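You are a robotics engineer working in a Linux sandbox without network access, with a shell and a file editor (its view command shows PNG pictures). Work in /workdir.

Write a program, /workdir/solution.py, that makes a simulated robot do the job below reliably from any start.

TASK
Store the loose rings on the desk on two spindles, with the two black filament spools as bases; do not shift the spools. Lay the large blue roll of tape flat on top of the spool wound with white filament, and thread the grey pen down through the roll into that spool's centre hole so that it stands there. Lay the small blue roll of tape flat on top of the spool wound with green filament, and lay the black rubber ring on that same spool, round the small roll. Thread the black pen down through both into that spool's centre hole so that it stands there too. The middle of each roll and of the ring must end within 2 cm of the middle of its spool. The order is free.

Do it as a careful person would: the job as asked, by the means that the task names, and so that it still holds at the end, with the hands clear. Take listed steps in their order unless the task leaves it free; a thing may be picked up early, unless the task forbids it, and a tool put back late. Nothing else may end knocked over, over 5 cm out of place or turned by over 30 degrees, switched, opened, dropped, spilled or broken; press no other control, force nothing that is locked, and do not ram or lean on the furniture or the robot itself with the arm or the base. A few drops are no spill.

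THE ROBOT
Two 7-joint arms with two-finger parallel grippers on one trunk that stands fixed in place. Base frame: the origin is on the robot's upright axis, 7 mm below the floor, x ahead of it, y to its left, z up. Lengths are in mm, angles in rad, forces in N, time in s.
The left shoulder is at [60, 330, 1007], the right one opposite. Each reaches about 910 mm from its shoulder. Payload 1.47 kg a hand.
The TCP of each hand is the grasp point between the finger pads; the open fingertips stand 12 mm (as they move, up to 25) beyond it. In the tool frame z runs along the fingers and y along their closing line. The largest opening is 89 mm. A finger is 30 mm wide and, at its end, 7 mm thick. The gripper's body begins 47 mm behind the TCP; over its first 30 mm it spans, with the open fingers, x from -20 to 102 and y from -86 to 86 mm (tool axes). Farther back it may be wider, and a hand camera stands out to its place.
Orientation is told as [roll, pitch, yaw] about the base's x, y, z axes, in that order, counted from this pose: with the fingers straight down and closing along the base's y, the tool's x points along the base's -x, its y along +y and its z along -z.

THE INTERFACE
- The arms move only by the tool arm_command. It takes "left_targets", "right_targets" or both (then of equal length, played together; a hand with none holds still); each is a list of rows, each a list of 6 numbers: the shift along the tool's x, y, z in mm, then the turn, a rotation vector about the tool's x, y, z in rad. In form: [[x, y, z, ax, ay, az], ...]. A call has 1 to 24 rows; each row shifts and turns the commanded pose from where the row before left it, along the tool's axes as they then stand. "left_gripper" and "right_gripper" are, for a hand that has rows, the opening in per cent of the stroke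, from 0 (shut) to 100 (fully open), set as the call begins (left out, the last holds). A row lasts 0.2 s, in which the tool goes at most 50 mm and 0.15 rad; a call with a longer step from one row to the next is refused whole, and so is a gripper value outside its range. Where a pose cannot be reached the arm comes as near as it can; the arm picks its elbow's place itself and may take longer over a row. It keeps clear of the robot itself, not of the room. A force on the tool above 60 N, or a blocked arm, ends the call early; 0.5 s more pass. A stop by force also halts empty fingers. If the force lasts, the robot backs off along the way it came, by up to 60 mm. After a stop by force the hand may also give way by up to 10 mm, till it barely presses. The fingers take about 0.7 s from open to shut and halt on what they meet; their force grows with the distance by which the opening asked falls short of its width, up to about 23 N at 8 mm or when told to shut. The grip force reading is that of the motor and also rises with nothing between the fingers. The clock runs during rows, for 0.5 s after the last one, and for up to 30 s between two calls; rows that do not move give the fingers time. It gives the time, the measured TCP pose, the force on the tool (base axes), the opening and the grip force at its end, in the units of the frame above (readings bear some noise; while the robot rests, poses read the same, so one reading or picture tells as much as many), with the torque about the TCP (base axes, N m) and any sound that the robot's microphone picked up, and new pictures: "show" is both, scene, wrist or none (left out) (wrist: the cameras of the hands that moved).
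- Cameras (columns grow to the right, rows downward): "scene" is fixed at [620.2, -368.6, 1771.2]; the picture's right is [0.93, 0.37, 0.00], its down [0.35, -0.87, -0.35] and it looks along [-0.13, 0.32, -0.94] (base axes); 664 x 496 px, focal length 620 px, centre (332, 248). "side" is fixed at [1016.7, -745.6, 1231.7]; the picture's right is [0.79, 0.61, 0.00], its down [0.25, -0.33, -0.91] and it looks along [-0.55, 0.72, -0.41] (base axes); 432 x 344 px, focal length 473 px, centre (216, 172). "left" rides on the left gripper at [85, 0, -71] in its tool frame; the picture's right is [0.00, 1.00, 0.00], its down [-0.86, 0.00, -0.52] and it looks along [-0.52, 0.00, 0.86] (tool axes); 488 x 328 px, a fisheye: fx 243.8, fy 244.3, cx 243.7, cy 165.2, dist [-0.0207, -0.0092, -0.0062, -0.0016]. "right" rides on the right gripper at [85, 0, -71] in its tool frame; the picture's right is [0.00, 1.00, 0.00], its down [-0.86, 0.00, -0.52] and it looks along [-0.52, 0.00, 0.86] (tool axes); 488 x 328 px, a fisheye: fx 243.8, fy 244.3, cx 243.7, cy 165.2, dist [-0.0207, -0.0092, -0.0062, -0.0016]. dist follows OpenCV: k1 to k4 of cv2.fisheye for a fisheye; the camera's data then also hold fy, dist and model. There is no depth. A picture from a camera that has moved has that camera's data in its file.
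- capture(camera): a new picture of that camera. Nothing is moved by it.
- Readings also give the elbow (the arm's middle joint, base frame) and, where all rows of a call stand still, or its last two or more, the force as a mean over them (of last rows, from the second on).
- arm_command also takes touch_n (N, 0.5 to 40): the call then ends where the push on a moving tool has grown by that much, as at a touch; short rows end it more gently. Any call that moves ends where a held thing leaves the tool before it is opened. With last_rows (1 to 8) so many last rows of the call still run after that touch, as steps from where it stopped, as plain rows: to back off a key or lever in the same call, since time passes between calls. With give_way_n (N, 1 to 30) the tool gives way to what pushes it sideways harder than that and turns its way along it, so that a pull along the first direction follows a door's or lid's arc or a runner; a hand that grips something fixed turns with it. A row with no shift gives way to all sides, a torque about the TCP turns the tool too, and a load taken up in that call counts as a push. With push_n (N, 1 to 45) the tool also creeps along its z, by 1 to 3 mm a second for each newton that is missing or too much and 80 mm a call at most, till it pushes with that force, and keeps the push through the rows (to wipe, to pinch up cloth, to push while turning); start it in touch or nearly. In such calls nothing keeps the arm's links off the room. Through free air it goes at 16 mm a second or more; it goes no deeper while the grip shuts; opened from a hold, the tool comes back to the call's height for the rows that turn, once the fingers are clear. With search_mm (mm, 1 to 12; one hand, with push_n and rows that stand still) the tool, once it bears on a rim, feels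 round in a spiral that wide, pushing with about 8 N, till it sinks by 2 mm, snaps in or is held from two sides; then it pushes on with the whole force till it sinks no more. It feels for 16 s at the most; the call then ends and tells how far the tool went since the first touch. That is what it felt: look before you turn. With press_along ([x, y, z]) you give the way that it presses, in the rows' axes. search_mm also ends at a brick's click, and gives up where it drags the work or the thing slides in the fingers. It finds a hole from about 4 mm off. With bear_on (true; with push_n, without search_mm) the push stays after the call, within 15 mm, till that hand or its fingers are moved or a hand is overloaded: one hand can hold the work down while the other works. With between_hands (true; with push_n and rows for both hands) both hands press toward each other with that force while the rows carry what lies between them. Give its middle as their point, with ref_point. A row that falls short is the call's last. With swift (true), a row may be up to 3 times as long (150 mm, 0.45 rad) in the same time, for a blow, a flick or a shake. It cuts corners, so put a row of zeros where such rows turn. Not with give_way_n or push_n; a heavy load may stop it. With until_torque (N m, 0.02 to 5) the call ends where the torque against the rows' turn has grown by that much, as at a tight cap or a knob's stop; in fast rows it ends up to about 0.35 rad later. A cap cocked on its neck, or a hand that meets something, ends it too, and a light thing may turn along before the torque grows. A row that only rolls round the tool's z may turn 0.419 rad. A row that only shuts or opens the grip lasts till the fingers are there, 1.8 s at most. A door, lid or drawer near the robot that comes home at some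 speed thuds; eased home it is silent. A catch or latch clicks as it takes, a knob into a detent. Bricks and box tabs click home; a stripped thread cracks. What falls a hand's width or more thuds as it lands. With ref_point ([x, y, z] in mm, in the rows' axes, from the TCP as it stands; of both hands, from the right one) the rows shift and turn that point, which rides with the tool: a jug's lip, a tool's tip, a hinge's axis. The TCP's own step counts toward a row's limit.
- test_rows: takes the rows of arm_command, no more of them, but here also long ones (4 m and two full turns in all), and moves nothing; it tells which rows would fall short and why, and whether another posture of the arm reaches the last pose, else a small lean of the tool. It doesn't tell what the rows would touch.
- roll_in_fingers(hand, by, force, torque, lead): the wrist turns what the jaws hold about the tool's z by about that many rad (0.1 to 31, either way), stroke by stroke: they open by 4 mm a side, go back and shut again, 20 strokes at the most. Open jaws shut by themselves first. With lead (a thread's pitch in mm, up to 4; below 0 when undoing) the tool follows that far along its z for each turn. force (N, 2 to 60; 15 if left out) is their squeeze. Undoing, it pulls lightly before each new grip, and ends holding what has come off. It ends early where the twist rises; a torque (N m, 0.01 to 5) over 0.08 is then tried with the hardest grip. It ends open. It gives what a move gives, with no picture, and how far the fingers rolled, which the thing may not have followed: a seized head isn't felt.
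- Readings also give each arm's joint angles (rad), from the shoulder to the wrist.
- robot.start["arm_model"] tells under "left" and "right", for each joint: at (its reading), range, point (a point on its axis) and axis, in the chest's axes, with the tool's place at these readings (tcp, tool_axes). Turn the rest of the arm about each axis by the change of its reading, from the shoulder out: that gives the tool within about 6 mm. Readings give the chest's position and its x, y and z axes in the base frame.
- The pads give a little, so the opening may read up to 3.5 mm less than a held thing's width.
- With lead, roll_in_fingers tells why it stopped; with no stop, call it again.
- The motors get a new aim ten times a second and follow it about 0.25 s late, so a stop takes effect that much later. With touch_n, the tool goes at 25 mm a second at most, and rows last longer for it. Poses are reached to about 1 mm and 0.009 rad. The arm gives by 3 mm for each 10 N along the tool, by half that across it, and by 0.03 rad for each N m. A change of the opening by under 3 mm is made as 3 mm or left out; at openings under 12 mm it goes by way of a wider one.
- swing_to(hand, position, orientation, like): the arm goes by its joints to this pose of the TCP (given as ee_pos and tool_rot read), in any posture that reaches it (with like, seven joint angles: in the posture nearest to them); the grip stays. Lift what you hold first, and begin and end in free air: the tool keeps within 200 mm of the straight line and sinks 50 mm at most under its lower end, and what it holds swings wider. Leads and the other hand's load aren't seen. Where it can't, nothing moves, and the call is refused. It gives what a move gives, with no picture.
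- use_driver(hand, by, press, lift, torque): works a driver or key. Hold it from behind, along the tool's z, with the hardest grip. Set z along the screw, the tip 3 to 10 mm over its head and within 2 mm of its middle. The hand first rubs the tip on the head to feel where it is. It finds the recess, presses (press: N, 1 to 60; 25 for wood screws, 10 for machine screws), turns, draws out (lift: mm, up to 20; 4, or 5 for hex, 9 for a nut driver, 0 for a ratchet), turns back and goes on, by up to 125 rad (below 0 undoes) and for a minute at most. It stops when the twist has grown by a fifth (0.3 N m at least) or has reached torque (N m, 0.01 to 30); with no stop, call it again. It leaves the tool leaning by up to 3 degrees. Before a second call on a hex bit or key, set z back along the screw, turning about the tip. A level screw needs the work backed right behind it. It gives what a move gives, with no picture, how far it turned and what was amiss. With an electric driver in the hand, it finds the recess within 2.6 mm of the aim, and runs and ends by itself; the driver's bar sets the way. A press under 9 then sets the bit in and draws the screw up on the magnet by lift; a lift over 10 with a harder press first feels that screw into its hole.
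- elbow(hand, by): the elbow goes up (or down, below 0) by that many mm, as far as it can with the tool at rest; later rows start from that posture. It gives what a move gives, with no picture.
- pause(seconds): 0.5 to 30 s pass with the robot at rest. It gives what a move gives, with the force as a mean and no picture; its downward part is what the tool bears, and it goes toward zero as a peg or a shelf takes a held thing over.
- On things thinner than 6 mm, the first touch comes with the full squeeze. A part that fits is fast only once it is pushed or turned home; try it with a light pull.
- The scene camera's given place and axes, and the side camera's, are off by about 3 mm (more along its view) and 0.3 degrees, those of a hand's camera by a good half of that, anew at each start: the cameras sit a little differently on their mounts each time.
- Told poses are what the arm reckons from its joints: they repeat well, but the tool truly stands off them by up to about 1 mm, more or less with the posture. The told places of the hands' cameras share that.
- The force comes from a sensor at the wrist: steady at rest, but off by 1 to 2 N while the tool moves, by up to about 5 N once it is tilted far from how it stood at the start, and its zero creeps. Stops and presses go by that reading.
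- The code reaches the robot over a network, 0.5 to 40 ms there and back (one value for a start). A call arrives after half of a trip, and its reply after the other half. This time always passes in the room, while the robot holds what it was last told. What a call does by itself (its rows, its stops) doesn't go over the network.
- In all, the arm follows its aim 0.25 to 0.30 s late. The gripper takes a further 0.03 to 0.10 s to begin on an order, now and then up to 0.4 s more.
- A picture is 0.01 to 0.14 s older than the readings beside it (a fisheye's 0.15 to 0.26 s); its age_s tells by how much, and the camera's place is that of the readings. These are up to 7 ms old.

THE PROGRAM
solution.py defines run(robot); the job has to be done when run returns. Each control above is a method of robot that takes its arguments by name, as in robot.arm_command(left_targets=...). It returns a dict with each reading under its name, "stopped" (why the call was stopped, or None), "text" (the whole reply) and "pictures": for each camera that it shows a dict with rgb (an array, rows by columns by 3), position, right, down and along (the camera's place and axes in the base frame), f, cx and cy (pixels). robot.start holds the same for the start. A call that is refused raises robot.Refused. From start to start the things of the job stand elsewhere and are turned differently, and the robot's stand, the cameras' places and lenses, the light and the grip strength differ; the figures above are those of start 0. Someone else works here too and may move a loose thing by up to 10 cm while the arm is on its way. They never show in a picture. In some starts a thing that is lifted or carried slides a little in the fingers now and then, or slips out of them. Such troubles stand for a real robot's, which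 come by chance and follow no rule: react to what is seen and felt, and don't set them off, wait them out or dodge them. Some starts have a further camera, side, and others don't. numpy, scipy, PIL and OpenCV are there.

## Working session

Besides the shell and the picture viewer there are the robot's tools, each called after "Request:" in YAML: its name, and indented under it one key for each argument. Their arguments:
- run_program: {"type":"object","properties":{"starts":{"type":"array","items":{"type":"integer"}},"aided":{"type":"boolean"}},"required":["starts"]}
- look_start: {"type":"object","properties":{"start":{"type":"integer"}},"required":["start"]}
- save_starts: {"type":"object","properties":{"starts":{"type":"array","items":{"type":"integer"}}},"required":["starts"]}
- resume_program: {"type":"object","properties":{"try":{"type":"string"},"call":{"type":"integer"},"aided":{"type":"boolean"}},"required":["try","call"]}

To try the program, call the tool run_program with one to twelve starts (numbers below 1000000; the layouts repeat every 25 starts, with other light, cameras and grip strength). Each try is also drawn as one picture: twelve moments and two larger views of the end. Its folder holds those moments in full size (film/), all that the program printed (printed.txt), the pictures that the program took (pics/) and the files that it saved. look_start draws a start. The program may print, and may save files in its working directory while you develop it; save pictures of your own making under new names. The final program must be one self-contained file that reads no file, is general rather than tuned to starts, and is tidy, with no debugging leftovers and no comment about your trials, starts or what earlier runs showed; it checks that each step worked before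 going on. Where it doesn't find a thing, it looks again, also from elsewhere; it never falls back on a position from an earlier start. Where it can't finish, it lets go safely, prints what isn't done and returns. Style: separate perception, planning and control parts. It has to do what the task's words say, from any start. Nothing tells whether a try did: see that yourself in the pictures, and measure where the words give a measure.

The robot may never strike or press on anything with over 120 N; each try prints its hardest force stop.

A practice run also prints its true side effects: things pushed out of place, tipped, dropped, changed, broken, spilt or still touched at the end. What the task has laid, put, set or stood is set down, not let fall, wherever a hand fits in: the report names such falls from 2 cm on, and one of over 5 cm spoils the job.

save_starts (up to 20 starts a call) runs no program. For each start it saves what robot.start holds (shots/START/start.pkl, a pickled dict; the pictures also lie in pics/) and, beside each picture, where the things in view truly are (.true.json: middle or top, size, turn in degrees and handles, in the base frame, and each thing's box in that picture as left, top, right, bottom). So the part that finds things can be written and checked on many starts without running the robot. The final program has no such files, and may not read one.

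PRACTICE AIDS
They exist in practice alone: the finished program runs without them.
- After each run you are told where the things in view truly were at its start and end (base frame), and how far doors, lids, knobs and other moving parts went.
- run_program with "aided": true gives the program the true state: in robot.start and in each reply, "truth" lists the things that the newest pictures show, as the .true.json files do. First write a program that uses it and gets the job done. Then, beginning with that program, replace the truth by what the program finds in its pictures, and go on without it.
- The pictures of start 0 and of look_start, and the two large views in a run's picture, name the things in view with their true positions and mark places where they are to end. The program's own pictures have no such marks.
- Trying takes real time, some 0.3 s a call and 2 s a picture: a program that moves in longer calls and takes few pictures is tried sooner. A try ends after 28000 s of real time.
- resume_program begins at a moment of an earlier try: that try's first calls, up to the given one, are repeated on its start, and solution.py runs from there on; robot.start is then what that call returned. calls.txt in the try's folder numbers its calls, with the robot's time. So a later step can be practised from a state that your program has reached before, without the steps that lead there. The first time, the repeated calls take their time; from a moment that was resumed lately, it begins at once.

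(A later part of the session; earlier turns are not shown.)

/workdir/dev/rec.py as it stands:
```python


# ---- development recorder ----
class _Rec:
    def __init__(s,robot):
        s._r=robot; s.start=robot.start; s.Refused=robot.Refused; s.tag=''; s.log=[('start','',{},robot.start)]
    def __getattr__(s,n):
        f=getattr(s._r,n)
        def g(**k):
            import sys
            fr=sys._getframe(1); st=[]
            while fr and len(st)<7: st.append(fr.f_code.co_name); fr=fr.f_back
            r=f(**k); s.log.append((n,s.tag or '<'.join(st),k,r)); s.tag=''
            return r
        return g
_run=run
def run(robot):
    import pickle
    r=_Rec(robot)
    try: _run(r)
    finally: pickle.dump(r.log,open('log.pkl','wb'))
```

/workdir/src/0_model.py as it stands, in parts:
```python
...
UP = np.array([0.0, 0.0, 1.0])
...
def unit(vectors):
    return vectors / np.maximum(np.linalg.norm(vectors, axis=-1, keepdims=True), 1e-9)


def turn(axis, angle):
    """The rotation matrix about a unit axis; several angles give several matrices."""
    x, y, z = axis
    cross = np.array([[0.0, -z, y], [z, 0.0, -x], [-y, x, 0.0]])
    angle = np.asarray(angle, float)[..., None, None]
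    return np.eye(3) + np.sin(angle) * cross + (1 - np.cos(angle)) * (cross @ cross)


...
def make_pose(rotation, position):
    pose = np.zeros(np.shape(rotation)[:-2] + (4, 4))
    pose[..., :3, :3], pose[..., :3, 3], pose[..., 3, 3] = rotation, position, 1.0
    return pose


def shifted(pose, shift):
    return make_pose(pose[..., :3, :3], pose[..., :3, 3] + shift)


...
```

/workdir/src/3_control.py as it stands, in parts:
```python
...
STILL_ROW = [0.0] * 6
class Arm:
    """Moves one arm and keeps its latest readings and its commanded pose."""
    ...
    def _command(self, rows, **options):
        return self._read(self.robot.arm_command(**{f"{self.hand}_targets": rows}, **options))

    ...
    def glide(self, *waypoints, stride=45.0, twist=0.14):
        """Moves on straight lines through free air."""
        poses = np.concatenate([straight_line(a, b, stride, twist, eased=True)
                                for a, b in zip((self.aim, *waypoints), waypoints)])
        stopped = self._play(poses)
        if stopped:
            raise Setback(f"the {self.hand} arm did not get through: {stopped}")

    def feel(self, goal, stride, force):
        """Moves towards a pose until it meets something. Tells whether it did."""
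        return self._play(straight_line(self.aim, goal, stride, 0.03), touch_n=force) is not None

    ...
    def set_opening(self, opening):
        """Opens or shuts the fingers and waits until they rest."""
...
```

Request:
run_program:
  starts: [0,4,13,1]
  aided: true

```text
start 0: the program ran to its end; ended at 261 s after 148 calls; force stops 0; side effects: none; picture: runs/010_start0/film.png
truly, at the start (base frame, mm): masking tape middle [593.0, 108.0, 759.0], turned -46.0 degrees; filament spool middle [566.0, -79.0, 767.0], turned 43.0 degrees; pen middle [386.0, -115.0, 751.0], turned -10.0 degrees; insulating tape middle [475.0, 51.0, 756.0], turned 142.0 degrees; filament spool middle [660.0, -221.0, 767.0], turned 41.0 degrees; ball stand middle [812.0, -123.0, 757.0], turned -49.0 degrees; pen middle [513.0, -321.0, 751.0], turned 169.0 degrees; keyboard esc key middle [691.0, -406.0, 762.0], slid to -0.0 (shut 0.0, open 3.0); keyboard letter z key middle [715.0, -403.0, 762.0], slid to -0.0 (shut 0.0, open 3.0); keyboard letter a key middle [726.0, -385.0, 762.0], slid to -0.0 (shut 0.0, open 3.0); keyboard letter x key middle [727.0, -418.0, 762.0], slid to -0.0 (shut 0.0, open 3.0); keyboard letter s key middle [738.0, -400.0, 762.0], slid to -0.0 (shut 0.0, open 3.0); keyboard letter q key middle [737.0, -368.0, 762.0], slid to -0.0 (shut 0.0, open 3.0); keyboard letter c key middle [739.0, -434.0, 762.0], slid to -0.0 (shut 0.0, open 3.0); keyboard letter d key middle [750.0, -415.0, 762.0], slid to -0.0 (shut 0.0, open 3.0); keyboard letter w key middle [749.0, -383.0, 762.0], slid to -0.0 (shut 0.0, open 3.0)
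truly, at the end (base frame, mm): masking tape middle [593.0, 108.0, 759.0], turned -46.0 degrees; filament spool middle [566.0, -79.0, 767.0], turned 43.0 degrees; pen middle [427.0, -167.0, 751.0], turned -10.0 degrees; insulating tape middle [475.0, 51.0, 756.0], turned 142.0 degrees; filament spool middle [660.0, -221.0, 767.0], turned 41.0 degrees; ball stand middle [812.0, -123.0, 757.0], turned -49.0 degrees; pen middle [513.0, -321.0, 751.0], turned 169.0 degrees
truly, parts that move: keyboard esc key slides from 0 (shut) to 3 (open) mm: -0 at the start, -0 to -0 on the way, -0 at the end; keyboard letter z key slides from 0 (shut) to 3 (open) mm: -0 at the start, -0 to -0 on the way, -0 at the end; keyboard letter a key slides from 0 (shut) to 3 (open) mm: -0 at the start, -0 to -0 on the way, -0 at the end; keyboard letter x key slides from 0 (shut) to 3 (open) mm: -0 at the start, -0 to -0 on the way, -0 at the end; keyboard letter s key slides from 0 (shut) to 3 (open) mm: -0 at the start, -0 to -0 on the way, -0 at the end; keyboard letter q key slides from 0 (shut) to 3 (open) mm: -0 at the start, -0 to -0 on the way, -0 at the end; keyboard letter c key slides from 0 (shut) to 3 (open) mm: -0 at the start, -0 to -0 on the way, -0 at the end; keyboard letter d key slides from 0 (shut) to 3 (open) mm: -0 at the start, -0 to -0 on the way, -0 at the end
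0 0 8.0 grey pen f 0.0 [36, -49, -40, 21, 0, 4]
   change 3.4 [36, -48, -41, 90, 0, 4]
   change 5.1 [36, -48, -40, 61, 0, 4]
   change 6.9 [36, -49, -40, 91, 0, 4]
   change 8.7 [36, -49, -40, 60, 0, 4]
   change 10.5 [36, -49, -40, 91, 0, 4]
   change 12.2 [36, -49, -40, 61, 0, 4]
   change 14.0 [36, -48, -40, 91, 0, 4]
   change 15.8 [36, -48, -40, 61, 0, 4]
   change 17.6 [36, -49, -40, 91, 0, 4]
   change 19.3 [36, -49, -40, 61, 0, 4]
0 42 8.0 grey pen f 19.2 [52, 42, 0, 21, 0, 4]
20 42 8.0 grey pen f 16.9 [52, 30, 0, 38, 0, 4]
   LOST 8.6 [ 2. -4.  0.]
45 42 8.0 grey pen f 18.2 [52, 17, 0, 51, 60, 7]
   change 15.7 [52, 17, 0, 52, 55, 8]
0 0 0 grey pen f 22.4 [52, 0, 0, 21, 61, 7]
0 42 8.0 grey pen f 18.8 [52, 42, 0, 21, 60, 7]
20 42 8.0 grey pen f 18.7 [52, 29, 0, 37, 60, 7]
45 42 8.0 grey pen f 18.0 [52, 18, -1, 52, 60, 7]

start 4: the program ran to its end; ended at 256 s after 147 calls; force stops 0; side effects: none; picture: runs/010_start4/film.png
truly, at the start (base frame, mm): masking tape middle [626.0, 230.0, 750.0], turned -39.0 degrees; filament spool middle [595.0, -17.0, 758.0], turned -128.0 degrees; pen middle [466.0, 13.0, 742.0], turned 72.0 degrees; insulating tape middle [564.0, 125.0, 747.0], turned 47.0 degrees; filament spool middle [674.0, -135.0, 758.0], turned 140.0 degrees; ball stand middle [822.0, 38.0, 748.0], turned -43.0 degrees; pen middle [583.0, -192.0, 742.0], turned -27.0 degrees; flannel shirt middle [296.0, 634.0, 1437.0], turned -39.0 degrees
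truly, at the end (base frame, mm): masking tape middle [626.0, 230.0, 750.0], turned -39.0 degrees; filament spool middle [595.0, -17.0, 758.0], turned -128.0 degrees; pen middle [444.0, -72.0, 742.0], turned 72.0 degrees; insulating tape middle [564.0, 125.0, 747.0], turned 47.0 degrees; filament spool middle [674.0, -135.0, 758.0], turned 140.0 degrees; ball stand middle [822.0, 38.0, 748.0], turned -43.0 degrees; pen middle [583.0, -192.0, 742.0], turned -27.0 degrees; keyboard esc key middle [743.0, -284.0, 753.0], slid to -0.0 (shut 0.0, open 3.0); flannel shirt middle [296.0, 634.0, 1437.0], turned -39.0 degrees; keyboard letter z key middle [766.0, -277.0, 753.0], slid to -0.0 (shut 0.0, open 3.0); keyboard letter a key middle [773.0, -258.0, 753.0], slid to -0.0 (shut 0.0, open 3.0); keyboard letter q key middle [782.0, -239.0, 753.0], slid to -0.0 (shut 0.0, open 3.0); keyboard one key middle [789.0, -219.0, 753.0], slid to -0.0 (shut 0.0, open 3.0); keyboard letter x key middle [780.0, -290.0, 753.0], slid to -0.0 (shut 0.0, open 3.0); keyboard letter s key middle [787.0, -271.0, 753.0], slid to -0.0 (shut 0.0, open 3.0); keyboard letter w key middle [796.0, -252.0, 753.0], slid to -0.0 (shut 0.0, open 3.0)
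truly, parts that move: keyboard one key slides from 0 (shut) to 3 (open) mm: -0 at the start, -0 to -0 on the way, -0 at the end; keyboard letter q key slides from 0 (shut) to 3 (open) mm: -0 at the start, -0 to -0 on the way, -0 at the end; keyboard esc key slides from 0 (shut) to 3 (open) mm: -0 at the start, -0 to -0 on the way, -0 at the end; keyboard letter a key slides from 0 (shut) to 3 (open) mm: -0 at the start, -0 to -0 on the way, -0 at the end; keyboard two key slides from 0 (shut) to 3 (open) mm: -0 at the start, -0 to -0 on the way, -0 at the end; keyboard letter z key slides from 0 (shut) to 3 (open) mm: -0 at the start, -0 to -0 on the way, -0 at the end; keyboard letter w key slides from 0 (shut) to 3 (open) mm: -0 at the start, -0 to -0 on the way, -0 at the end; keyboard letter s key slides from 0 (shut) to 3 (open) mm: -0 at the start, -0 to -0 on the way, -0 at the end
0 0 8.0 grey pen f 17.7 [53, 0, 0, 20, 0, 4]
0 42 8.0 grey pen f 17.3 [53, -44, 0, 20, 0, 4]
20 42 8.0 grey pen f 19.0 [53, 29, 0, 36, 0, 4]
   change 8.6 [53, 29, 1, 37, 7, 6]
45 42 8.0 grey pen f 18.9 [53, 18, 0, 51, 0, 4]
0 0 0 grey pen f 25.5 [53, 0, 1, 20, 1, 4]
0 42 8.0 grey pen f 18.7 [53, 42, 0, 20, 0, 4]
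20 42 8.0 grey pen f 19.5 [53, 30, 0, 37, 0, 4]
   change 5.1 [53, 29, 0, 38, 2, 7]
45 42 8.0 grey pen f 18.4 [53, 19, 0, 51, 1, 4]
   LOST 1.8 [ 4. -3. -1.]

start 13: the program ran to its end; ended at 261 s after 145 calls; force stops 0; side effects: pen on the floor; picture: runs/010_start13/film.png
truly, at the start (base frame, mm): masking tape middle [634.0, 30.0, 756.0], turned -92.0 degrees; filament spool middle [513.0, -133.0, 763.0], turned 137.0 degrees; pen middle [519.0, 77.0, 748.0], turned -151.0 degrees; insulating tape middle [375.0, -76.0, 753.0], turned -32.0 degrees; filament spool middle [644.0, -322.0, 763.0], turned 87.0 degrees; ball stand middle [792.0, -194.0, 753.0], turned 52.0 degrees; pen middle [447.0, -243.0, 748.0], turned -78.0 degrees
truly, at the end (base frame, mm): masking tape middle [634.0, 30.0, 756.0], turned -92.0 degrees; filament spool middle [513.0, -133.0, 763.0], turned 137.0 degrees; pen middle [519.0, 77.0, 748.0], turned -151.0 degrees; insulating tape middle [375.0, -76.0, 753.0], turned -32.0 degrees; filament spool middle [644.0, -322.0, 763.0], turned 87.0 degrees; ball stand middle [792.0, -194.0, 753.0], turned 52.0 degrees; pen middle [472.0, 163.0, 8.0], turned -141.0 degrees; rubber stress toy middle [787.0, -6.0, 769.0], turned -49.0 degrees
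truly, parts that move: keyboard esc key slides from 0 (shut) to 3 (open) mm: -0 at the start, -0 to -0 on the way, -0 at the end; keyboard letter a key slides from 0 (shut) to 3 (open) mm: -0 at the start, -0 to -0 on the way, -0 at the end; keyboard letter z key slides from 0 (shut) to 3 (open) mm: -0 at the start, -0 to -0 on the way, -0 at the end; keyboard letter q key slides from 0 (shut) to 3 (open) mm: -0 at the start, -0 to -0 on the way, -0 at the end; keyboard one key slides from 0 (shut) to 3 (open) mm: -0 at the start, -0 to -0 on the way, -0 at the end; keyboard letter s key slides from 0 (shut) to 3 (open) mm: -0 at the start, -0 to -0 on the way, -0 at the end; keyboard letter x key slides from 0 (shut) to 3 (open) mm: -0 at the start, -0 to -0 on the way, -0 at the end; keyboard letter w key slides from 0 (shut) to 3 (open) mm: -0 at the start, -0 to -0 on the way, -0 at the end
0 0 8.0 black pen f 17.7 [52, -1, 0, 20, 0, 4]
0 42 8.0 black pen f 18.0 [52, 41, -1, 21, 0, 4]
20 42 8.0 black pen f 0.1 [42, 78, 6, 55, 0, 4]
   change 3.4 [40, 55, 6, 120, 0, 4]
   change 5.1 [42, 65, 6, 92, 0, 4]
   change 6.9 [40, 54, 6, 120, 0, 4]
   change 8.7 [42, 65, 6, 92, 0, 4]
   change 10.5 [40, 54, 6, 120, 0, 4]
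   change 12.2 [42, 65, 6, 92, 0, 4]
   change 14.0 [40, 54, 6, 120, 0, 4]
   change 15.8 [42, 64, 6, 92, 0, 4]
   change 17.5 [40, 54, 6, 120, 0, 4]
   change 19.3 [42, 65, 6, 92, 0, 4]
45 42 8.0 black pen f 17.8 [52, 17, 0, 52, 0, 4]
0 0 0 black pen f 27.0 [52, 0, 0, 21, 0, 4]
0 42 8.0 black pen f 17.4 [52, 42, 0, 21, 0, 4]
   LOST 2.7 [ 1. -1. 44.]
20 42 8.0 grey pen f 17.2 [52, 31, 0, 37, 0, 4]
45 42 8.0 grey pen f 17.0 [52, 18, 0, 51, 0, 4]

start 1: the program ran to its end; ended at 243 s after 142 calls; force stops 0; side effects: none; picture: runs/010_start1/film.png
truly, at the start (base frame, mm): masking tape middle [299.0, 668.0, 756.0], turned 85.0 degrees; filament spool middle [489.0, 411.0, 764.0], turned -168.0 degrees; pen middle [352.0, 308.0, 748.0], turned 118.0 degrees; insulating tape middle [306.0, 540.0, 753.0], turned -99.0 degrees; filament spool middle [649.0, 394.0, 764.0], turned 1.0 degrees; ball stand middle [646.0, 604.0, 754.0], turned 1.0 degrees; pen middle [566.0, 291.0, 748.0], turned -171.0 degrees; flannel shirt middle [-147.0, 752.0, 1443.0], turned 0.0 degrees
truly, at the end (base frame, mm): masking tape middle [299.0, 668.0, 756.0], turned 85.0 degrees; filament spool middle [489.0, 411.0, 764.0], turned -168.0 degrees; pen middle [399.0, 332.0, 748.0], turned 118.0 degrees; insulating tape middle [306.0, 540.0, 753.0], turned -99.0 degrees; filament spool middle [649.0, 394.0, 764.0], turned 1.0 degrees; ball stand middle [646.0, 604.0, 754.0], turned 1.0 degrees; pen middle [566.0, 291.0, 748.0], turned -171.0 degrees; keyboard esc key middle [783.0, 328.0, 759.0], slid to -0.0 (shut 0.0, open 3.0); keyboard letter z key middle [796.0, 348.0, 759.0], slid to -0.0 (shut 0.0, open 3.0); keyboard letter a key middle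 [789.0, 368.0, 759.0], slid to -0.0 (shut 0.0, open 3.0); keyboard letter q key middle [784.0, 387.0, 759.0], slid to -0.0 (shut 0.0, open 3.0); keyboard one key middle [777.0, 407.0, 759.0], slid to -0.0 (shut 0.0, open 3.0); keyboard letter s key middle [808.0, 367.0, 759.0], slid to -0.0 (shut 0.0, open 3.0); keyboard letter x key middle [815.0, 347.0, 759.0], slid to -0.0 (shut 0.0, open 3.0); keyboard letter w key middle [803.0, 387.0, 759.0], slid to -0.0 (shut 0.0, open 3.0); keyboard two key middle [796.0, 406.0, 759.0], slid to -0.0 (shut 0.0, open 3.0)
truly, parts that move: keyboard esc key slides from 0 (shut) to 3 (open) mm: -0 at the start, -0 to -0 on the way, -0 at the end; keyboard one key slides from 0 (shut) to 3 (open) mm: -0 at the start, -0 to -0 on the way, -0 at the end; keyboard letter q key slides from 0 (shut) to 3 (open) mm: -0 at the start, -0 to -0 on the way, -0 at the end; keyboard letter a key slides from 0 (shut) to 3 (open) mm: -0 at the start, -0 to -0 on the way, -0 at the end; keyboard letter z key slides from 0 (shut) to 3 (open) mm: -0 at the start, -0 to -0 on the way, -0 at the end; keyboard two key slides from 0 (shut) to 3 (open) mm: -0 at the start, -0 to -0 on the way, -0 at the end; keyboard letter w key slides from 0 (shut) to 3 (open) mm: -0 at the start, -0 to -0 on the way, -0 at the end; keyboard letter s key slides from 0 (shut) to 3 (open) mm: -0 at the start, -0 to -0 on the way, -0 at the end
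0 0 8.0 grey pen f 18.9 [52, 0, 0, 21, 0, 4]
   LOST 17.8 [52. 28.  0.]
0 42 8.0 grey pen f 19.3 [52, 42, 0, 21, 179, 4]
20 42 8.0 grey pen f 17.9 [52, 31, 0, 37, 180, 4]
45 42 8.0 grey pen f 18.2 [52, 18, 0, 51, 180, 4]
   LOST 2.2 [-4. -4.  0.]
0 0 0 grey pen f 28.1 [52, 0, 0, 21, 120, 7]
0 42 8.0 grey pen f 19.7 [52, 42, 0, 21, 120, 7]
20 42 8.0 grey pen f 18.3 [52, 30, 0, 37, 120, 7]
45 42 8.0 grey pen f 18.0 [52, 18, 0, 52, 120, 7]
```

```bash
cd /workdir && python3 - <<'E'
import pickle,numpy as np
for s in (0,4,13,1):
    L=pickle.load(open(f'runs/010_start{s}/log.pkl','rb'))
    for i,(n,tag,k,r) in enumerate(L):
        if r.get('stopped') and 'touch' not in r['stopped'] and 'touch_n' not in k:
            h='left' if 'left_targets' in k else 'right'
            print(s,i,r['stopped'])
            for j in range(i-1,i+4):
                rr=L[j][3]; p=np.array(rr[h+'_ee_pos']); c=min([t for t in rr['truth'] if t['name']=='pen'],key=lambda t:np.linalg.norm(t['centre']-p))
                print('   ',rr['t'],rr[h+'_width'],rr[h+'_finger_force'],p[2],(c['centre']-p).round(),c['yaw'],c['tilt'],c['foot_top_z'],rr.get('heard'))
E
```

```text
0 50 stopped in row 6 (right hand): the held thing left the tool; the commanded pose is now the measured one
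    88.3 10.3 17.3 846.2 [-40.   7. -25.] -10.0 0 [817.0, 826.0] None
    90.0 7.6 0.1 815.8 [-40.   3. -65.] -10.0 60 [744.0, 758.0] None
    92.0 7.6 0.0 815.8 [-40.   3. -65.] -10.0 60 [744.0, 758.0] None
    93.5 7.6 0.0 891.6 [ -68.    9. -141.] -10.0 60 [744.0, 758.0] None
    95.8 7.6 0.0 1076.8 [ 221.  136. -326.] 169.0 0 [747.0, 756.0] None
4 145 stopped in row 7 (right hand): the held thing left the tool; the commanded pose is now the measured one
    250.4 10.6 18.4 766.0 [ 15.  47. -23.] 72.0 1 [738.0, 747.0] None
    252.2 6.9 0.3 799.2 [ 20.  43. -57.] 72.0 60 [736.0, 749.0] None
    254.2 6.9 0.1 798.9 [ 19.  43. -57.] 72.0 60 [736.0, 749.0] None
    255.9 6.9 0.0 862.1 [  38.  101. -120.] 72.0 60 [736.0, 749.0] NoneTraceback (most recent call last):
  File "<stdin>", line 9, in <module>
IndexError: list index out of range
```

```bash
cd /workdir && python3 - <<'E'
import pickle,numpy as np
for s in (13,1):
    L=pickle.load(open(f'runs/010_start{s}/log.pkl','rb'))
    for i,(n,tag,k,r) in enumerate(L):
        if r.get('stopped') and 'touch' not in r['stopped'] and 'touch_n' not in k:
            h='left' if 'left_targets' in k else 'right'
            print(s,i,r['stopped'])
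            for j in range(i-2,i+5):
                rr=L[j][3]; p=np.array(rr[h+'_ee_pos']); c=min([t for t in rr['truth'] if t['name']=='pen'],key=lambda t:np.linalg.norm(t['centre']-p))
                print('   ',rr['t'],rr[h+'_width'],rr[h+'_finger_force'],p[2],(c['centre']-p).round(),c['yaw'],c['tilt'],c['foot_top_z'],rr.get('heard'))
E
```

```text
13 105 stopped in row 12 (left hand): the held thing left the tool; the commanded pose is now the measured one
    178.5 28.0 0.0 768.6 [ -9.  41. -21.] -78.0 0 [743.0, 752.0] None
    180.1 10.4 17.4 768.8 [ -9.  41. -21.] -78.0 0 [743.0, 752.0] None
    182.8 9.1 3.2 829.9 [ -8.  40. -38.] -78.0 35 [764.0, 820.0] None
    184.8 9.1 3.4 829.9 [ -8.  40. -38.] -78.0 35 [764.0, 820.0] None
    185.9 9.1 3.7 887.6 [ -9.  40. -39.] -78.0 35 [821.0, 878.0] None
    192.6 9.1 3.5 887.4 [-44. -24. -21.] 29.0 30 [857.0, 875.0] None
    194.0 27.5 0.0 887.4 [ -62.  -34. -139.] -151.0 0 [743.0, 752.0] thud, thud
1 16 stopped in row 6 (right hand): the held thing left the tool; the commanded pose is now the measured one
    25.0 10.4 18.1 838.9 [  0.   0. -21.] 118.0 0 [814.0, 823.0] None
    26.8 10.4 19.0 808.3 [  0.   0. -20.] 118.0 0 [783.0, 792.0] None
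    28.8 8.1 0.1 838.9 [ 53.  28. -91.] 117.0 176 [743.0, 753.0] None
    30.8 8.1 0.1 838.9 [ 52.  28. -91.] 117.0 180 [744.0, 753.0] None
    31.9 8.1 0.0 889.2 [  53.   28. -141.] 117.0 180 [744.0, 753.0] None
    35.0 8.1 0.0 1077.0 [ 241.  621. -329.] -171.0 0 [744.0, 753.0] None
    37.6 8.1 0.1 1077.2 [ 241.  621. -329.] -171.0 0 [744.0, 753.0] None
1 64 stopped in row 10 (left hand): the held thing left the tool; the commanded pose is now the measured one
    107.1 28.3 0.0 771.5 [-22.  43. -24.] 117.0 180 [744.0, 753.0] None
    109.1 10.4 18.2 771.6 [-22.  43. -24.] 117.0 180 [744.0, 753.0] None
    111.3 7.6 0.1 822.3 [-26.  39. -74.] 118.0 120 [741.0, 755.0] None
    113.4 7.6 0.0 822.2 [-26.  39. -74.] 118.0 120 [741.0, 755.0] None
    114.7 7.6 0.1 867.8 [ -53.   94. -120.] 118.0 120 [741.0, 755.0] None
    116.5 7.6 0.1 889.8 [   0.   -0. -142.] 118.0 120 [741.0, 755.0] None
    117.9 27.7 0.0 889.7 [   0.    0. -142.] 118.0 120 [741.0, 755.0] None
```

```bash
cd /workdir && python3 - <<'E'
import pickle,numpy as np,glob
for d in sorted(glob.glob('runs/00[56]_*')):
    L=pickle.load(open(d+'/log.pkl','rb'))
    for i,(n,tag,k,r) in enumerate(L):
        if tag=='hover:rubber ring':
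            h=k['camera']; out=[]; ref=None
            for j in range(i-1,i+6):
                rr=L[j][3]
                if 't' not in rr: continue
                c=[t for t in rr['truth'] if t['name']=='ball stand'][0]
                sp=min([t for t in rr['truth'] if t['name']=='filament spool'],key=lambda t:np.linalg.norm(np.subtract(t['centre'],c['centre'])))
                if ref is None: ref=np.array(sp['centre']); y0=c['yaw']; e=np.array(c['centre'][:2])-rr[h+'_ee_pos'][:2]; e/=np.linalg.norm(e); M=np.array([[e[0],e[1],0],[-e[1],e[0],0],[0,0,1]])
                f=lambda v:str((M@(v-ref)).round().astype(int).tolist()).replace(' ','')
                out.append(f"r{f(c['centre'])}y{c['yaw']-y0:.0f}t{c['tilt']} s{f(sp['centre'])} F{rr[h+'_ft_force'][2]}")
            print(d[9:],' | '.join(out[1:]))
E
```

```text
start0 r[-2,-1,33]y0t2 s[0,0,0] F-1.4 | r[-2,-1,31]y0t2 s[1,1,0] F-0.8 | r[-2,-1,30]y0t0 s[1,1,0] F0.1 | r[-2,-1,30]y0t0 s[1,1,0] F-0.1
start4 r[-1,0,34]y1t0 s[0,0,0] F-0.7 | r[0,0,30]y1t0 s[0,0,0] F0.7 | r[0,0,30]y1t0 s[0,0,0] F0.2 | r[0,0,30]y1t0 s[0,0,0] F0.1
start1 r[-1,-2,35]y0t0 s[0,0,0] F-1.2 | r[-1,-1,30]y0t0 s[0,0,0] F0.1 | r[0,-2,30]y-1t0 s[-2,1,0] F0.2 | r[0,-2,30]y-1t0 s[-2,1,0] F-0.2
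start11 r[0,1,35]y0t0 s[0,0,0] F-1.2 | r[-1,0,30]y0t0 s[0,0,0] F-0.1 | r[-1,4,30]y-1t0 s[0,0,0] F-0.3 | r[-1,4,30]y-1t0 s[0,0,0] F-0.5
start12 r[-1,-1,36]y1t0 s[0,0,0] F-0.6 | r[-1,-2,31]y1t1 s[0,0,0] F0.5 | r[-1,-1,30]y1t0 s[0,0,0] F0.2 | r[-1,-1,30]y1t0 s[0,0,0] F0.1
start13 r[-2,1,35]y0t0 s[0,0,0] F-1.2 | r[-2,1,30]y0t0 s[0,2,0] F-0.1 | r[-3,-10,30]y-8t1 s[-1,5,0] F0.1 | r[-3,-8,30]y-8t1 s[-1,5,0] F-0.1
start2 r[-1,-2,35]y0t1 s[0,0,0] F-1.1 | r[0,-2,31]y0t1 s[0,0,0] F0.0 | r[0,-1,30]y0t0 s[0,0,0] F-0.2 | r[1,-6,30]y1t0 s[-5,1,0] F-0.2
start3 r[-1,0,34]y0t0 s[0,0,0] F-0.9 | r[0,0,31]y0t0 s[0,0,0] F0.9 | r[0,0,30]y0t0 s[0,0,0] F0.1 | r[-1,-2,25]y9t35 s[-17,29,0] F0.1
start5 r[-2,0,35]y0t0 s[0,0,0] F-2.2 | r[-2,0,30]y0t0 s[0,0,0] F-1.9 | r[-2,0,30]y0t0 s[0,0,0] F0.1 | r[-2,0,30]y0t0 s[0,0,0] F-0.3
start7 r[-1,-2,36]y0t0 s[0,0,0] F-1.5 | r[-1,-2,30]y0t1 s[0,0,0] F-0.1 | r[1,-6,30]y0t0 s[0,1,0] F0.1 | r[1,-6,30]y0t0 s[0,1,0] F0.0
```

```bash
cd /workdir && cat > dev/e7.py <<'E'
def run(robot):
    import json
    P=json.load(open('/workdir/dev/par.json')); h=P['h']; arm=Arm(robot,h); rng=np.random.default_rng(1)
    last=lambda:[x for x in robot.log if 't' in x[3]][-1][3]
    def st():
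        r=last(); c=[t for t in r['truth'] if t['name']=='ball stand'][0]
        sp=min([t for t in r['truth'] if t['name']=='filament spool'],key=lambda t:np.linalg.norm(np.subtract(t['centre'],c['centre'])))
        return np.array([*c['centre'],c['yaw'],c['tilt'],*sp['centre'],sp['yaw']])
    def ch(a,b):
        d=(b-a)[[0,1,3,4,5,6,8]]; return str(d.astype(int).tolist()).replace(' ','') if np.abs(d).max()>1 else '.'
    arm.glide(shifted(arm.aim,-UP*12)); zh=arm.aim[2,3]
    for i in range(P['n']):
        s=st(); R=turn(UP,np.radians(P['turn']))
        goal=make_pose(R@arm.aim[:3,:3],np.r_[s[5:7],0]+R@(arm.aim[:3,3]-np.r_[s[:2],0])); goal[2,3]=zh; arm.glide(goal)
        a=st(); mode=P['modes'][i%len(P['modes'])]
        if mode=='touch': arm.glide(shifted(goal,-UP*5)); arm.feel(shifted(goal,-UP*14),1,2.5); zc=arm.aim[2,3]
        else: arm.glide(shifted(goal,-UP*5)); arm.glide(shifted(goal,UP*(zc+mode-zh)),stride=1)
        b=st(); F=last()[h+'_ft_force'][2]; arm.set_opening(44); c=st(); robot.pause(seconds=2); d=st()
        print(i,mode,'rel',(d[:2]-d[5:7]).astype(int),int((b[3]-b[8])%90),'F%.1f'%(F-last()[h+'_ft_force'][2]),ch(a,b),ch(b,c),ch(c,d))
        if d[4]>5: break
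        y=arm.aim[:3,1]*np.sign(arm.aim[:2,1]@(d[:2]-arm.aim[:2,3])); p=arm.aim.copy(); p[:2,3]=d[:2]-58.5*y[:2]; p[2,3]=zc
        arm.glide(p); arm.set_opening(0); e=st()
        if ch(d,e)!='.': print('    regrip',ch(d,e))
        arm.glide(shifted(p,UP*8)); zh=zc+8
E
cat src/0_model.py src/2_planning.py src/3_control.py dev/e7.py dev/rec.py > solution.py
echo '{"h":"right","n":30,"turn":-2,"modes":["touch",0.7]}' > dev/par.json
python3 - <<'E'
import pickle
L=pickle.load(open('/workdir/runs/006_start13/log.pkl','rb')); print(L[20][3]['right_joint angles']); print([t for t in L[20][3]['truth'] if t['name'] in('ball stand','filament spool')])
import glob,numpy as np
for d in sorted(glob.glob('/workdir/runs/00[56]_*')):
    L=pickle.load(open(d+'/log.pkl','rb'))
    for i,(n,tag,k,r) in enumerate(L):
        if tag=='hover:rubber ring':
            c=[t for t in r['truth'] if t['name']=='ball stand'][0]
            sp=min([t for t in r['truth'] if t['name']=='filament spool'],key=lambda t:np.linalg.norm(np.subtract(t['centre'],c['centre'])))
            print(d[-7:],(c['yaw']-sp['yaw'])%90,(c['yaw']-sp['yaw'])%22.5)
E
```

```text
[-0.021, 0.367, -0.003, 1.979, 0.002, 0.799, -1.948]
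[{'name': 'filament spool', 'centre': [513.0, -133.0, 763.0], 'size': [120.0, 120.0, 40.0], 'yaw': 137.0, 'tilt': 0, 'foot_top_z': [743.0, 783.0]}, {'name': 'filament spool', 'centre': [644.0, -322.0, 763.0], 'size': [120.0, 120.0, 40.0], 'yaw': 87.0, 'tilt': 0, 'foot_top_z': [743.0, 783.0]}, {'name': 'ball stand', 'centre': [642.0, -322.0, 812.0], 'size': [147.0, 147.0, 28.0], 'yaw': 43.0, 'tilt': 0, 'foot_top_z': [798.0, 827.0]}]
_start0 69.0 1.5
_start4 56.0 11.0
_start1 74.0 6.5
start11 37.0 14.5
start12 20.0 20.0
start13 46.0 1.0
_start2 53.0 8.0
_start3 74.0 6.5
_start5 44.0 21.5
_start7 60.0 15.0
```

Request:
resume_program:
  try: "runs/006_start13"
  call: 20
  aided: true

```text
start 13: the program ran to its end; ended at 164 s after 116 calls; force stops 0; side effects: none; picture: runs/011_start13/film.png
truly, at the start (base frame, mm): masking tape middle [634.0, 30.0, 756.0], turned -92.0 degrees; filament spool middle [513.0, -133.0, 763.0], turned 137.0 degrees; pen middle [519.0, 77.0, 748.0], turned -151.0 degrees; insulating tape middle [375.0, -76.0, 753.0], turned -32.0 degrees; filament spool middle [644.0, -322.0, 763.0], turned 87.0 degrees; ball stand middle [792.0, -194.0, 753.0], turned 52.0 degrees; pen middle [447.0, -243.0, 748.0], turned -78.0 degrees
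truly, at the end (base frame, mm): masking tape middle [634.0, 30.0, 756.0], turned -92.0 degrees; filament spool middle [513.0, -133.0, 763.0], turned 137.0 degrees; pen middle [519.0, 77.0, 748.0], turned -151.0 degrees; insulating tape middle [375.0, -76.0, 753.0], turned -32.0 degrees; filament spool middle [622.0, -290.0, 763.0], turned 83.0 degrees; ball stand middle [621.0, -341.0, 782.0], turned -15.0 degrees; pen middle [447.0, -243.0, 748.0], turned -78.0 degrees; keyboard esc key middle [710.0, -430.0, 758.0], slid to -0.0 (shut 0.0, open 3.0); keyboard letter a key middle [744.0, -409.0, 758.0], slid to -0.0 (shut 0.0, open 3.0); keyboard letter z key middle [734.0, -427.0, 758.0], slid to -0.0 (shut 0.0, open 3.0); keyboard letter q key middle [756.0, -392.0, 758.0], slid to -0.0 (shut 0.0, open 3.0); keyboard one key middle [767.0, -374.0, 758.0], slid to -0.0 (shut 0.0, open 3.0); keyboard letter s key middle [757.0, -424.0, 758.0], slid to -0.0 (shut 0.0, open 3.0); keyboard letter x key middle [746.0, -442.0, 758.0], slid to -0.0 (shut 0.0, open 3.0); keyboard letter w key middle [768.0, -407.0, 758.0], slid to -0.0 (shut 0.0, open 3.0); keyboard two key middle [779.0, -389.0, 758.0], slid to -0.0 (shut 0.0, open 3.0)
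truly, parts that move: keyboard esc key slides from 0 (shut) to 3 (open) mm: -0 at the start, -0 to -0 on the way, -0 at the end; keyboard one key slides from 0 (shut) to 3 (open) mm: -0 at the start, -0 to -0 on the way, -0 at the end; keyboard letter q key slides from 0 (shut) to 3 (open) mm: -0 at the start, -0 to -0 on the way, -0 at the end; keyboard letter a key slides from 0 (shut) to 3 (open) mm: -0 at the start, -0 to -0 on the way, -0 at the end; keyboard letter z key slides from 0 (shut) to 3 (open) mm: -0 at the start, -0 to -0 on the way, -0 at the end; keyboard letter w key slides from 0 (shut) to 3 (open) mm: -0 at the start, -0 to -0 on the way, -0 at the end; keyboard two key slides from 0 (shut) to 3 (open) mm: -0 at the start, -0 to -0 on the way, -0 at the end; keyboard letter s key slides from 0 (shut) to 3 (open) mm: -0 at the start, -0 to -0 on the way, -0 at the end
0 touch rel [ 1 -1] 43 F0.6 . . .
1 0.7 rel [ 0 -1] 42 F-1.2 . . .
2 touch rel [ 3 -5] 40 F-0.1 . [2,-4,-2,0,-1,1,0] .
3 0.7 rel [ 4 -1] 35 F-1.2 . [3,-1,0,0,-1,0,0] .
    regrip [0,1,1,0,-6,1,-4]
4 touch rel [  3 -12] 38 F-0.2 . [2,-10,-5,0,-1,1,-1] .
5 0.7 rel [0 0] 33 F-1.1 . . .
6 touch rel [ 0 -2] 32 F0.3 . . .
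7 0.7 rel [ 5 10] 31 F-1.0 . [6,10,-1,0,0,0,1] .
    regrip [-1,2,1,1,0,0,0]
8 touch rel [0 0] 28 F0.0 . . .
    regrip [-1,1,1,0,0,-4,-1]
9 0.7 rel [0 0] 28 F-0.9 . . .
10 touch rel [ 1 -1] 27 F0.2 . . .
11 0.7 rel [-1  0] 25 F-1.0 . . .
12 touch rel [ -1 -51] 23 F-0.1 . [-13,-20,-30,29,-12,31,1] .
```

```bash
cd /workdir && python3 - <<'E'
import pickle,numpy as np
L=pickle.load(open('runs/011_start13/log.pkl','rb'))
for j in list(range(22,28))+list(range(40,46))+list(range(67,73))+list(range(112,117)):
    n,tag,k,r=L[j]; c=[t for t in r['truth'] if t['name']=='ball stand'][0]; sp=[t for t in r['truth'] if t['name']=='filament spool'][-1]
    print(j,r['t'],k.get('right_gripper',''),r['right_width'],np.array(r['right_ee_pos']),r['right_ft_force'],r['right_torque'],c['centre'],c['yaw'],c['tilt'],c['size'],sp['centre'],r['text'].split('heard')[1:] )
E
python3 - <<'E'
import cv2,glob
f=sorted(glob.glob('/workdir/runs/011_start13/film/*')); print(f)
E
```

```text
22 50.5  22.1 [ 587.7 -335.7  810.2] [0.4, 0.0, -0.2] [-0.08, 0.04, 0.01] [644.0, -321.0, 793.0] 37.0 0 [147.0, 147.0, 28.0] [644.0, -321.0, 763.0] []
23 51.7 49.438202247191015 44.0 [ 587.6 -335.7  810.1] [0.3, 0.2, -0.2] [-0.04, 0.04, 0.01] [646.0, -325.0, 793.0] 35.0 0 [147.0, 147.0, 28.0] [643.0, -320.0, 763.0] []
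24 54.2  44.0 [ 587.7 -335.6  810.2] [0.2, 0.1, -0.1] [-0.03, 0.04, 0.0] [646.0, -325.0, 793.0] 35.0 0 [147.0, 147.0, 28.0] [643.0, -320.0, 763.0] []
25 55.0  44.0 [ 589.9 -339.7  810. ] [0.3, 0.2, 0.1] [-0.04, 0.05, 0.0] [646.0, -325.0, 793.0] 35.0 0 [147.0, 147.0, 28.0] [643.0, -320.0, 763.0] []
26 56.3 0.0 22.1 [ 589.1 -339.   810.1] [0.0, -0.1, -0.2] [-0.02, 0.05, 0.0] [645.0, -324.0, 793.0] 34.0 0 [147.0, 147.0, 28.0] [644.0, -320.0, 763.0] []
27 57.3 0.0 22.1 [ 589.1 -339.   810.1] [0.1, 0.0, -0.2] [-0.03, 0.05, 0.0] [645.0, -324.0, 793.0] 34.0 0 [147.0, 147.0, 28.0] [644.0, -320.0, 763.0] []
40 72.0  22.1 [ 580.6 -330.5  810. ] [0.6, -0.1, 0.0] [0.03, 0.05, -0.02] [637.0, -320.0, 793.0] 31.0 0 [147.0, 147.0, 28.0] [637.0, -319.0, 763.0] []
41 73.4 49.438202247191015 44.0 [ 580.6 -330.5  809.9] [0.3, 0.1, 0.2] [-0.02, 0.04, 0.0] [639.0, -330.0, 793.0] 26.0 0 [147.0, 147.0, 28.0] [636.0, -318.0, 763.0] []
42 75.9  44.0 [ 580.6 -330.5  810. ] [0.2, 0.2, 0.2] [-0.04, 0.04, 0.0] [639.0, -330.0, 793.0] 26.0 0 [147.0, 147.0, 28.0] [636.0, -318.0, 763.0] []
43 76.7  44.0 [ 581.8 -340.   810.4] [0.3, 0.3, 0.0] [-0.06, 0.05, -0.01] [639.0, -330.0, 793.0] 26.0 0 [147.0, 147.0, 28.0] [636.0, -318.0, 763.0] []
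44 78.0 0.0 21.6 [ 582.1 -340.5  810.2] [0.9, -0.2, -0.1] [-0.09, 0.03, -0.04] [639.0, -330.0, 793.0] 27.0 0 [147.0, 147.0, 28.0] [636.0, -318.0, 763.0] []
45 79.0 0.0 21.6 [ 581.7 -340.2  810.1] [0.3, -0.1, 0.0] [-0.04, 0.03, -0.04] [638.0, -329.0, 793.0] 27.0 0 [147.0, 147.0, 28.0] [635.0, -318.0, 763.0] []
67 104.2  21.6 [ 575.7 -322.3  812.8] [0.3, 0.1, -1.3] [-0.03, 0.12, 0.01] [633.0, -317.0, 796.0] 23.0 0 [147.0, 147.0, 28.0] [634.0, -317.0, 763.0] []
68 105.6  21.6 [ 575.6 -322.3  810.5] [0.2, 0.1, -1.1] [-0.03, 0.1, 0.0] [633.0, -317.0, 794.0] 23.0 0 [147.0, 147.0, 28.0] [634.0, -317.0, 763.0] []
69 106.8 49.438202247191015 43.5 [ 576.4 -322.1  810.6] [0.8, 0.4, -0.1] [-0.02, 0.03, 0.02] [639.0, -307.0, 793.0] 22.0 0 [147.0, 147.0, 28.0] [634.0, -317.0, 763.0] []
70 109.3  43.5 [ 576.3 -322.2  810.6] [0.7, 0.6, -0.1] [-0.03, 0.02, 0.02] [639.0, -307.0, 793.0] 22.0 0 [147.0, 147.0, 28.0] [634.0, -317.0, 763.0] []
71 110.0  43.5 [ 580.9 -311.8  809.5] [0.3, 0.1, -0.1] [-0.03, 0.04, 0.0] [639.0, -307.0, 793.0] 22.0 1 [147.0, 147.0, 28.0] [634.0, -317.0, 763.0] []
72 111.4 0.0 22.1 [ 580.8 -310.5  809.2] [-0.1, 0.1, -0.1] [-0.01, 0.05, 0.01] [638.0, -305.0, 793.0] 23.0 1 [147.0, 147.0, 28.0] [634.0, -317.0, 763.0] []
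112 157.8  22.1 [ 576.8 -315.6  816.1] [0.3, 0.0, -1.4] [0.0, 0.11, 0.0] [634.0, -321.0, 800.0] 15.0 0 [147.0, 147.0, 28.0] [634.0, -321.0, 763.0] []
113 158.6  22.1 [ 576.6 -315.5  811.6] [0.3, 0.1, -1.2] [-0.02, 0.11, 0.01] [634.0, -321.0, 796.0] 15.0 0 [147.0, 147.0, 28.0] [634.0, -321.0, 763.0] []
114 160.1  22.1 [ 576.8 -316.2  808.9] [0.5, 0.0, -0.2] [-0.02, 0.1, 0.01] [634.0, -321.0, 793.0] 15.0 0 [147.0, 147.0, 28.0] [634.0, -321.0, 763.0] []
115 161.3 49.438202247191015 44.0 [ 577.3 -315.7  809. ] [0.3, 0.1, -0.2] [0.0, 0.07, 0.0] [621.0, -341.0, 782.0] -15.0 29 [147.0, 147.0, 28.0] [622.0, -290.0, 763.0] []
116 163.8  44.0 [ 577.3 -315.8  809. ] [0.4, -0.1, -0.1] [0.01, 0.07, 0.0] [621.0, -341.0, 782.0] -15.0 29 [147.0, 147.0, 28.0] [622.0, -290.0, 763.0] []
['/workdir/runs/011_start13/film/00_0s.png', '/workdir/runs/011_start13/film/01_18s.png', '/workdir/runs/011_start13/film/02_30s.png', '/workdir/runs/011_start13/film/03_46s.png', '/workdir/runs/011_start13/film/04_57s.png', '/workdir/runs/011_start13/film/05_73s.png', '/workdir/runs/011_start13/film/06_84s.png', '/workdir/runs/011_start13/film/07_101s.png', '/workdir/runs/011_start13/film/08_112s.png', '/workdir/runs/011_start13/film/09_132s.png', '/workdir/runs/011_start13/film/10_147s.png', '/workdir/runs/011_start13/film/11_164s.png']
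```

```bash
cd /workdir && cat > dev/e7.py <<'E'
def run(robot):
    import json
    P=json.load(open('/workdir/dev/par.json')); h=P['h']; arm=Arm(robot,h); rng=np.random.default_rng(1)
    last=lambda:[x for x in robot.log if 't' in x[3]][-1][3]
    def st():
        r=last(); c=[t for t in r['truth'] if t['name']=='ball stand'][0]
        sp=min([t for t in r['truth'] if t['name']=='filament spool'],key=lambda t:np.linalg.norm(np.subtract(t['centre'],c['centre'])))
        return np.array([*c['centre'],c['yaw'],c['tilt'],*sp['centre'],sp['yaw']])
    def ch(a,b):
        d=(b-a)[[0,1,3,4,5,6,8]]; return str(d.astype(int).tolist()).replace(' ','') if np.abs(d).max()>1 else '.'
    arm.glide(shifted(arm.aim,UP*P['up'])); zh=arm.aim[2,3]; zc=None
    for i in range(P['n']):
        M=P['modes'][i%len(P['modes'])]
        s=st(); R=turn(UP,np.radians(P['turn'])); e=unit(s[:2]-arm.aim[:2,3]); tg=s[:2] if P.get('desk') else s[5:7]+e*M.get('off',0)
        goal=make_pose(R@arm.aim[:3,:3],np.r_[tg,0]+R@(arm.aim[:3,3]-np.r_[s[:2],0])); goal[2,3]=zh; arm.glide(goal)
        a=st()
        if zc is None: arm.feel(shifted(goal,-UP*14),1,2.5); zc=arm.aim[2,3]
        else: arm.glide(shifted(goal,UP*(zc+M.get('dz',0)-zh)),stride=M.get('stride',3))
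        b=st(); out=[ch(a,b)]
        for o in M['open']:
            arm._command([STILL_ROW]*3,**{h+'_gripper':o/.89}); c=st(); out+=[str(arm.opening),ch(b,c)]; b=c
        d=b; print(i,i%len(P['modes']),(d[:2]-d[5:7]).astype(int),*out)
        if d[4]>5: break
        y=arm.aim[:3,1]*np.sign(arm.aim[:2,1]@(d[:2]-arm.aim[:2,3])); p=arm.aim.copy(); p[:2,3]=d[:2]-58.5*y[:2]; p[2,3]=zc+P.get('regrip',0)
        arm.glide(p); arm._command([STILL_ROW]*2,**{h+'_gripper':M.get('ask',0)/.89}); e=st()
        if ch(d,e)!='.': print('    regrip',ch(d,e))
        arm.glide(shifted(p,UP*6)); zh=zc+6
E
cat src/0_model.py src/2_planning.py src/3_control.py dev/e7.py dev/rec.py > solution.py
echo '{"h":"right","n":24,"turn":-2,"up":-12,"modes":[{"open":[23,27,44]}]}' > dev/par.json
```

```text
(no output)
```

Request:
resume_program:
  try: "runs/006_start13"
  call: 20
  aided: true

```text
start 13: the program ran to its end; ended at 247 s after 193 calls; force stops 0; side effects: ball ring is still touched; picture: runs/012_start13/film.png
truly, at the start (base frame, mm): masking tape middle [634.0, 30.0, 756.0], turned -92.0 degrees; filament spool middle [513.0, -133.0, 763.0], turned 137.0 degrees; pen middle [519.0, 77.0, 748.0], turned -151.0 degrees; insulating tape middle [375.0, -76.0, 753.0], turned -32.0 degrees; filament spool middle [644.0, -322.0, 763.0], turned 87.0 degrees; ball stand middle [792.0, -194.0, 753.0], turned 52.0 degrees; pen middle [447.0, -243.0, 748.0], turned -78.0 degrees
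truly, at the end (base frame, mm): masking tape middle [634.0, 30.0, 756.0], turned -92.0 degrees; filament spool middle [513.0, -133.0, 763.0], turned 137.0 degrees; pen middle [519.0, 77.0, 748.0], turned -151.0 degrees; insulating tape middle [375.0, -76.0, 753.0], turned -32.0 degrees; filament spool middle [617.0, -311.0, 763.0], turned 88.0 degrees; ball stand middle [619.0, -306.0, 798.0], turned -8.0 degrees; pen middle [447.0, -243.0, 748.0], turned -78.0 degrees; keyboard esc key middle [710.0, -430.0, 758.0], slid to -0.0 (shut 0.0, open 3.0); keyboard letter a key middle [744.0, -409.0, 758.0], slid to -0.0 (shut 0.0, open 3.0); keyboard letter q key middle [756.0, -392.0, 758.0], slid to -0.0 (shut 0.0, open 3.0); keyboard one key middle [767.0, -374.0, 758.0], slid to -0.0 (shut 0.0, open 3.0); keyboard letter z key middle [734.0, -427.0, 758.0], slid to -0.0 (shut 0.0, open 3.0); keyboard two key middle [779.0, -389.0, 758.0], slid to -0.0 (shut 0.0, open 3.0); keyboard letter s key middle [757.0, -424.0, 758.0], slid to -0.0 (shut 0.0, open 3.0); keyboard letter w key middle [768.0, -407.0, 758.0], slid to -0.0 (shut 0.0, open 3.0); keyboard letter x key middle [746.0, -442.0, 758.0], slid to -0.0 (shut 0.0, open 3.0)
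truly, parts that move: keyboard esc key slides from 0 (shut) to 3 (open) mm: -0 at the start, -0 to -0 on the way, -0 at the end; keyboard letter z key slides from 0 (shut) to 3 (open) mm: -0 at the start, -0 to -0 on the way, -0 at the end; keyboard letter a key slides from 0 (shut) to 3 (open) mm: -0 at the start, -0 to -0 on the way, -0 at the end; keyboard letter q key slides from 0 (shut) to 3 (open) mm: -0 at the start, -0 to -0 on the way, -0 at the end; keyboard one key slides from 0 (shut) to 3 (open) mm: -0 at the start, -0 to -0 on the way, -0 at the end; keyboard letter x key slides from 0 (shut) to 3 (open) mm: -0 at the start, -0 to -0 on the way, -0 at the end; keyboard letter s key slides from 0 (shut) to 3 (open) mm: -0 at the start, -0 to -0 on the way, -0 at the end; keyboard letter w key slides from 0 (shut) to 3 (open) mm: -0 at the start, -0 to -0 on the way, -0 at the end
0 0 [ 1 -1] . 22.7 . 26.9 . 44.0 .
1 0 [0 0] . 23.2 . 26.9 . 44.0 .
2 0 [-2  4] . 23.7 [-1,2,1,0,1,-2,0] 26.4 . 43.5 .
3 0 [ 2 -3] . 23.2 [1,-2,-2,0,-1,1,-1] 27.2 . 44.5 .
4 0 [ 1 -5] . 23.7 [1,-4,1,0,0,1,0] 26.4 . 43.5 .
5 0 [5 3] . 22.7 [0,0,-1,0,-4,-3,1] 26.9 . 44.0 .
6 0 [ 5 -1] . 23.2 . 27.2 [2,-2,-2,0,-2,-1,1] 44.0 .
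7 0 [2 2] . 23.2 . 27.2 . 44.0 .
8 0 [0 0] . 22.7 . 26.9 . 44.0 .
9 0 [-1  0] . 22.7 . 26.9 . 44.0 .
10 0 [11 -8] . 23.2 [-1,-2,-1,0,-11,6,1] 27.2 . 44.5 .
11 0 [ 0 -2] . 23.2 . 27.2 . 44.0 .
12 0 [1 1] . 22.7 . 26.9 . 44.0 .
13 0 [ 1 -7] . 23.2 [-1,-4,2,0,-2,3,1] 26.9 . 44.0 .
14 0 [2 4] . 23.7 [0,2,0,0,-1,-1,0] 27.2 . 44.5 .
15 0 [0 0] . 22.7 . 26.9 . 44.0 .
16 0 [ 1 -2] . 23.2 . 27.2 . 44.0 .
17 0 [ 1 -5] . 23.7 [1,-2,-2,0,-2,3,0] 27.2 . 44.5 .
    regrip [-1,0,-1,0,-2,3,-1]
18 0 [-1  0] . 23.2 . 27.2 . 44.0 .
19 0 [ 1 -2] . 23.2 . 26.9 . 44.0 .
20 0 [0 5] . 23.7 [1,3,-2,0,0,-1,-1] 26.4 . 43.5 .
21 0 [1 1] . 22.7 . 26.9 . 43.5 .
22 0 [ 0 -1] . 22.7 . 26.9 . 44.0 .
23 0 [2 5] . 23.7 [1,3,0,0,0,-2,0] 26.4 . 43.5 .
```

```bash
cd /workdir && echo '{"h":"right","n":30,"turn":-1.7,"up":-12,"modes":[{"open":[44],"off":8},{"open":[44],"off":-8}]}' > dev/par.json
```

```text
(no output)
```

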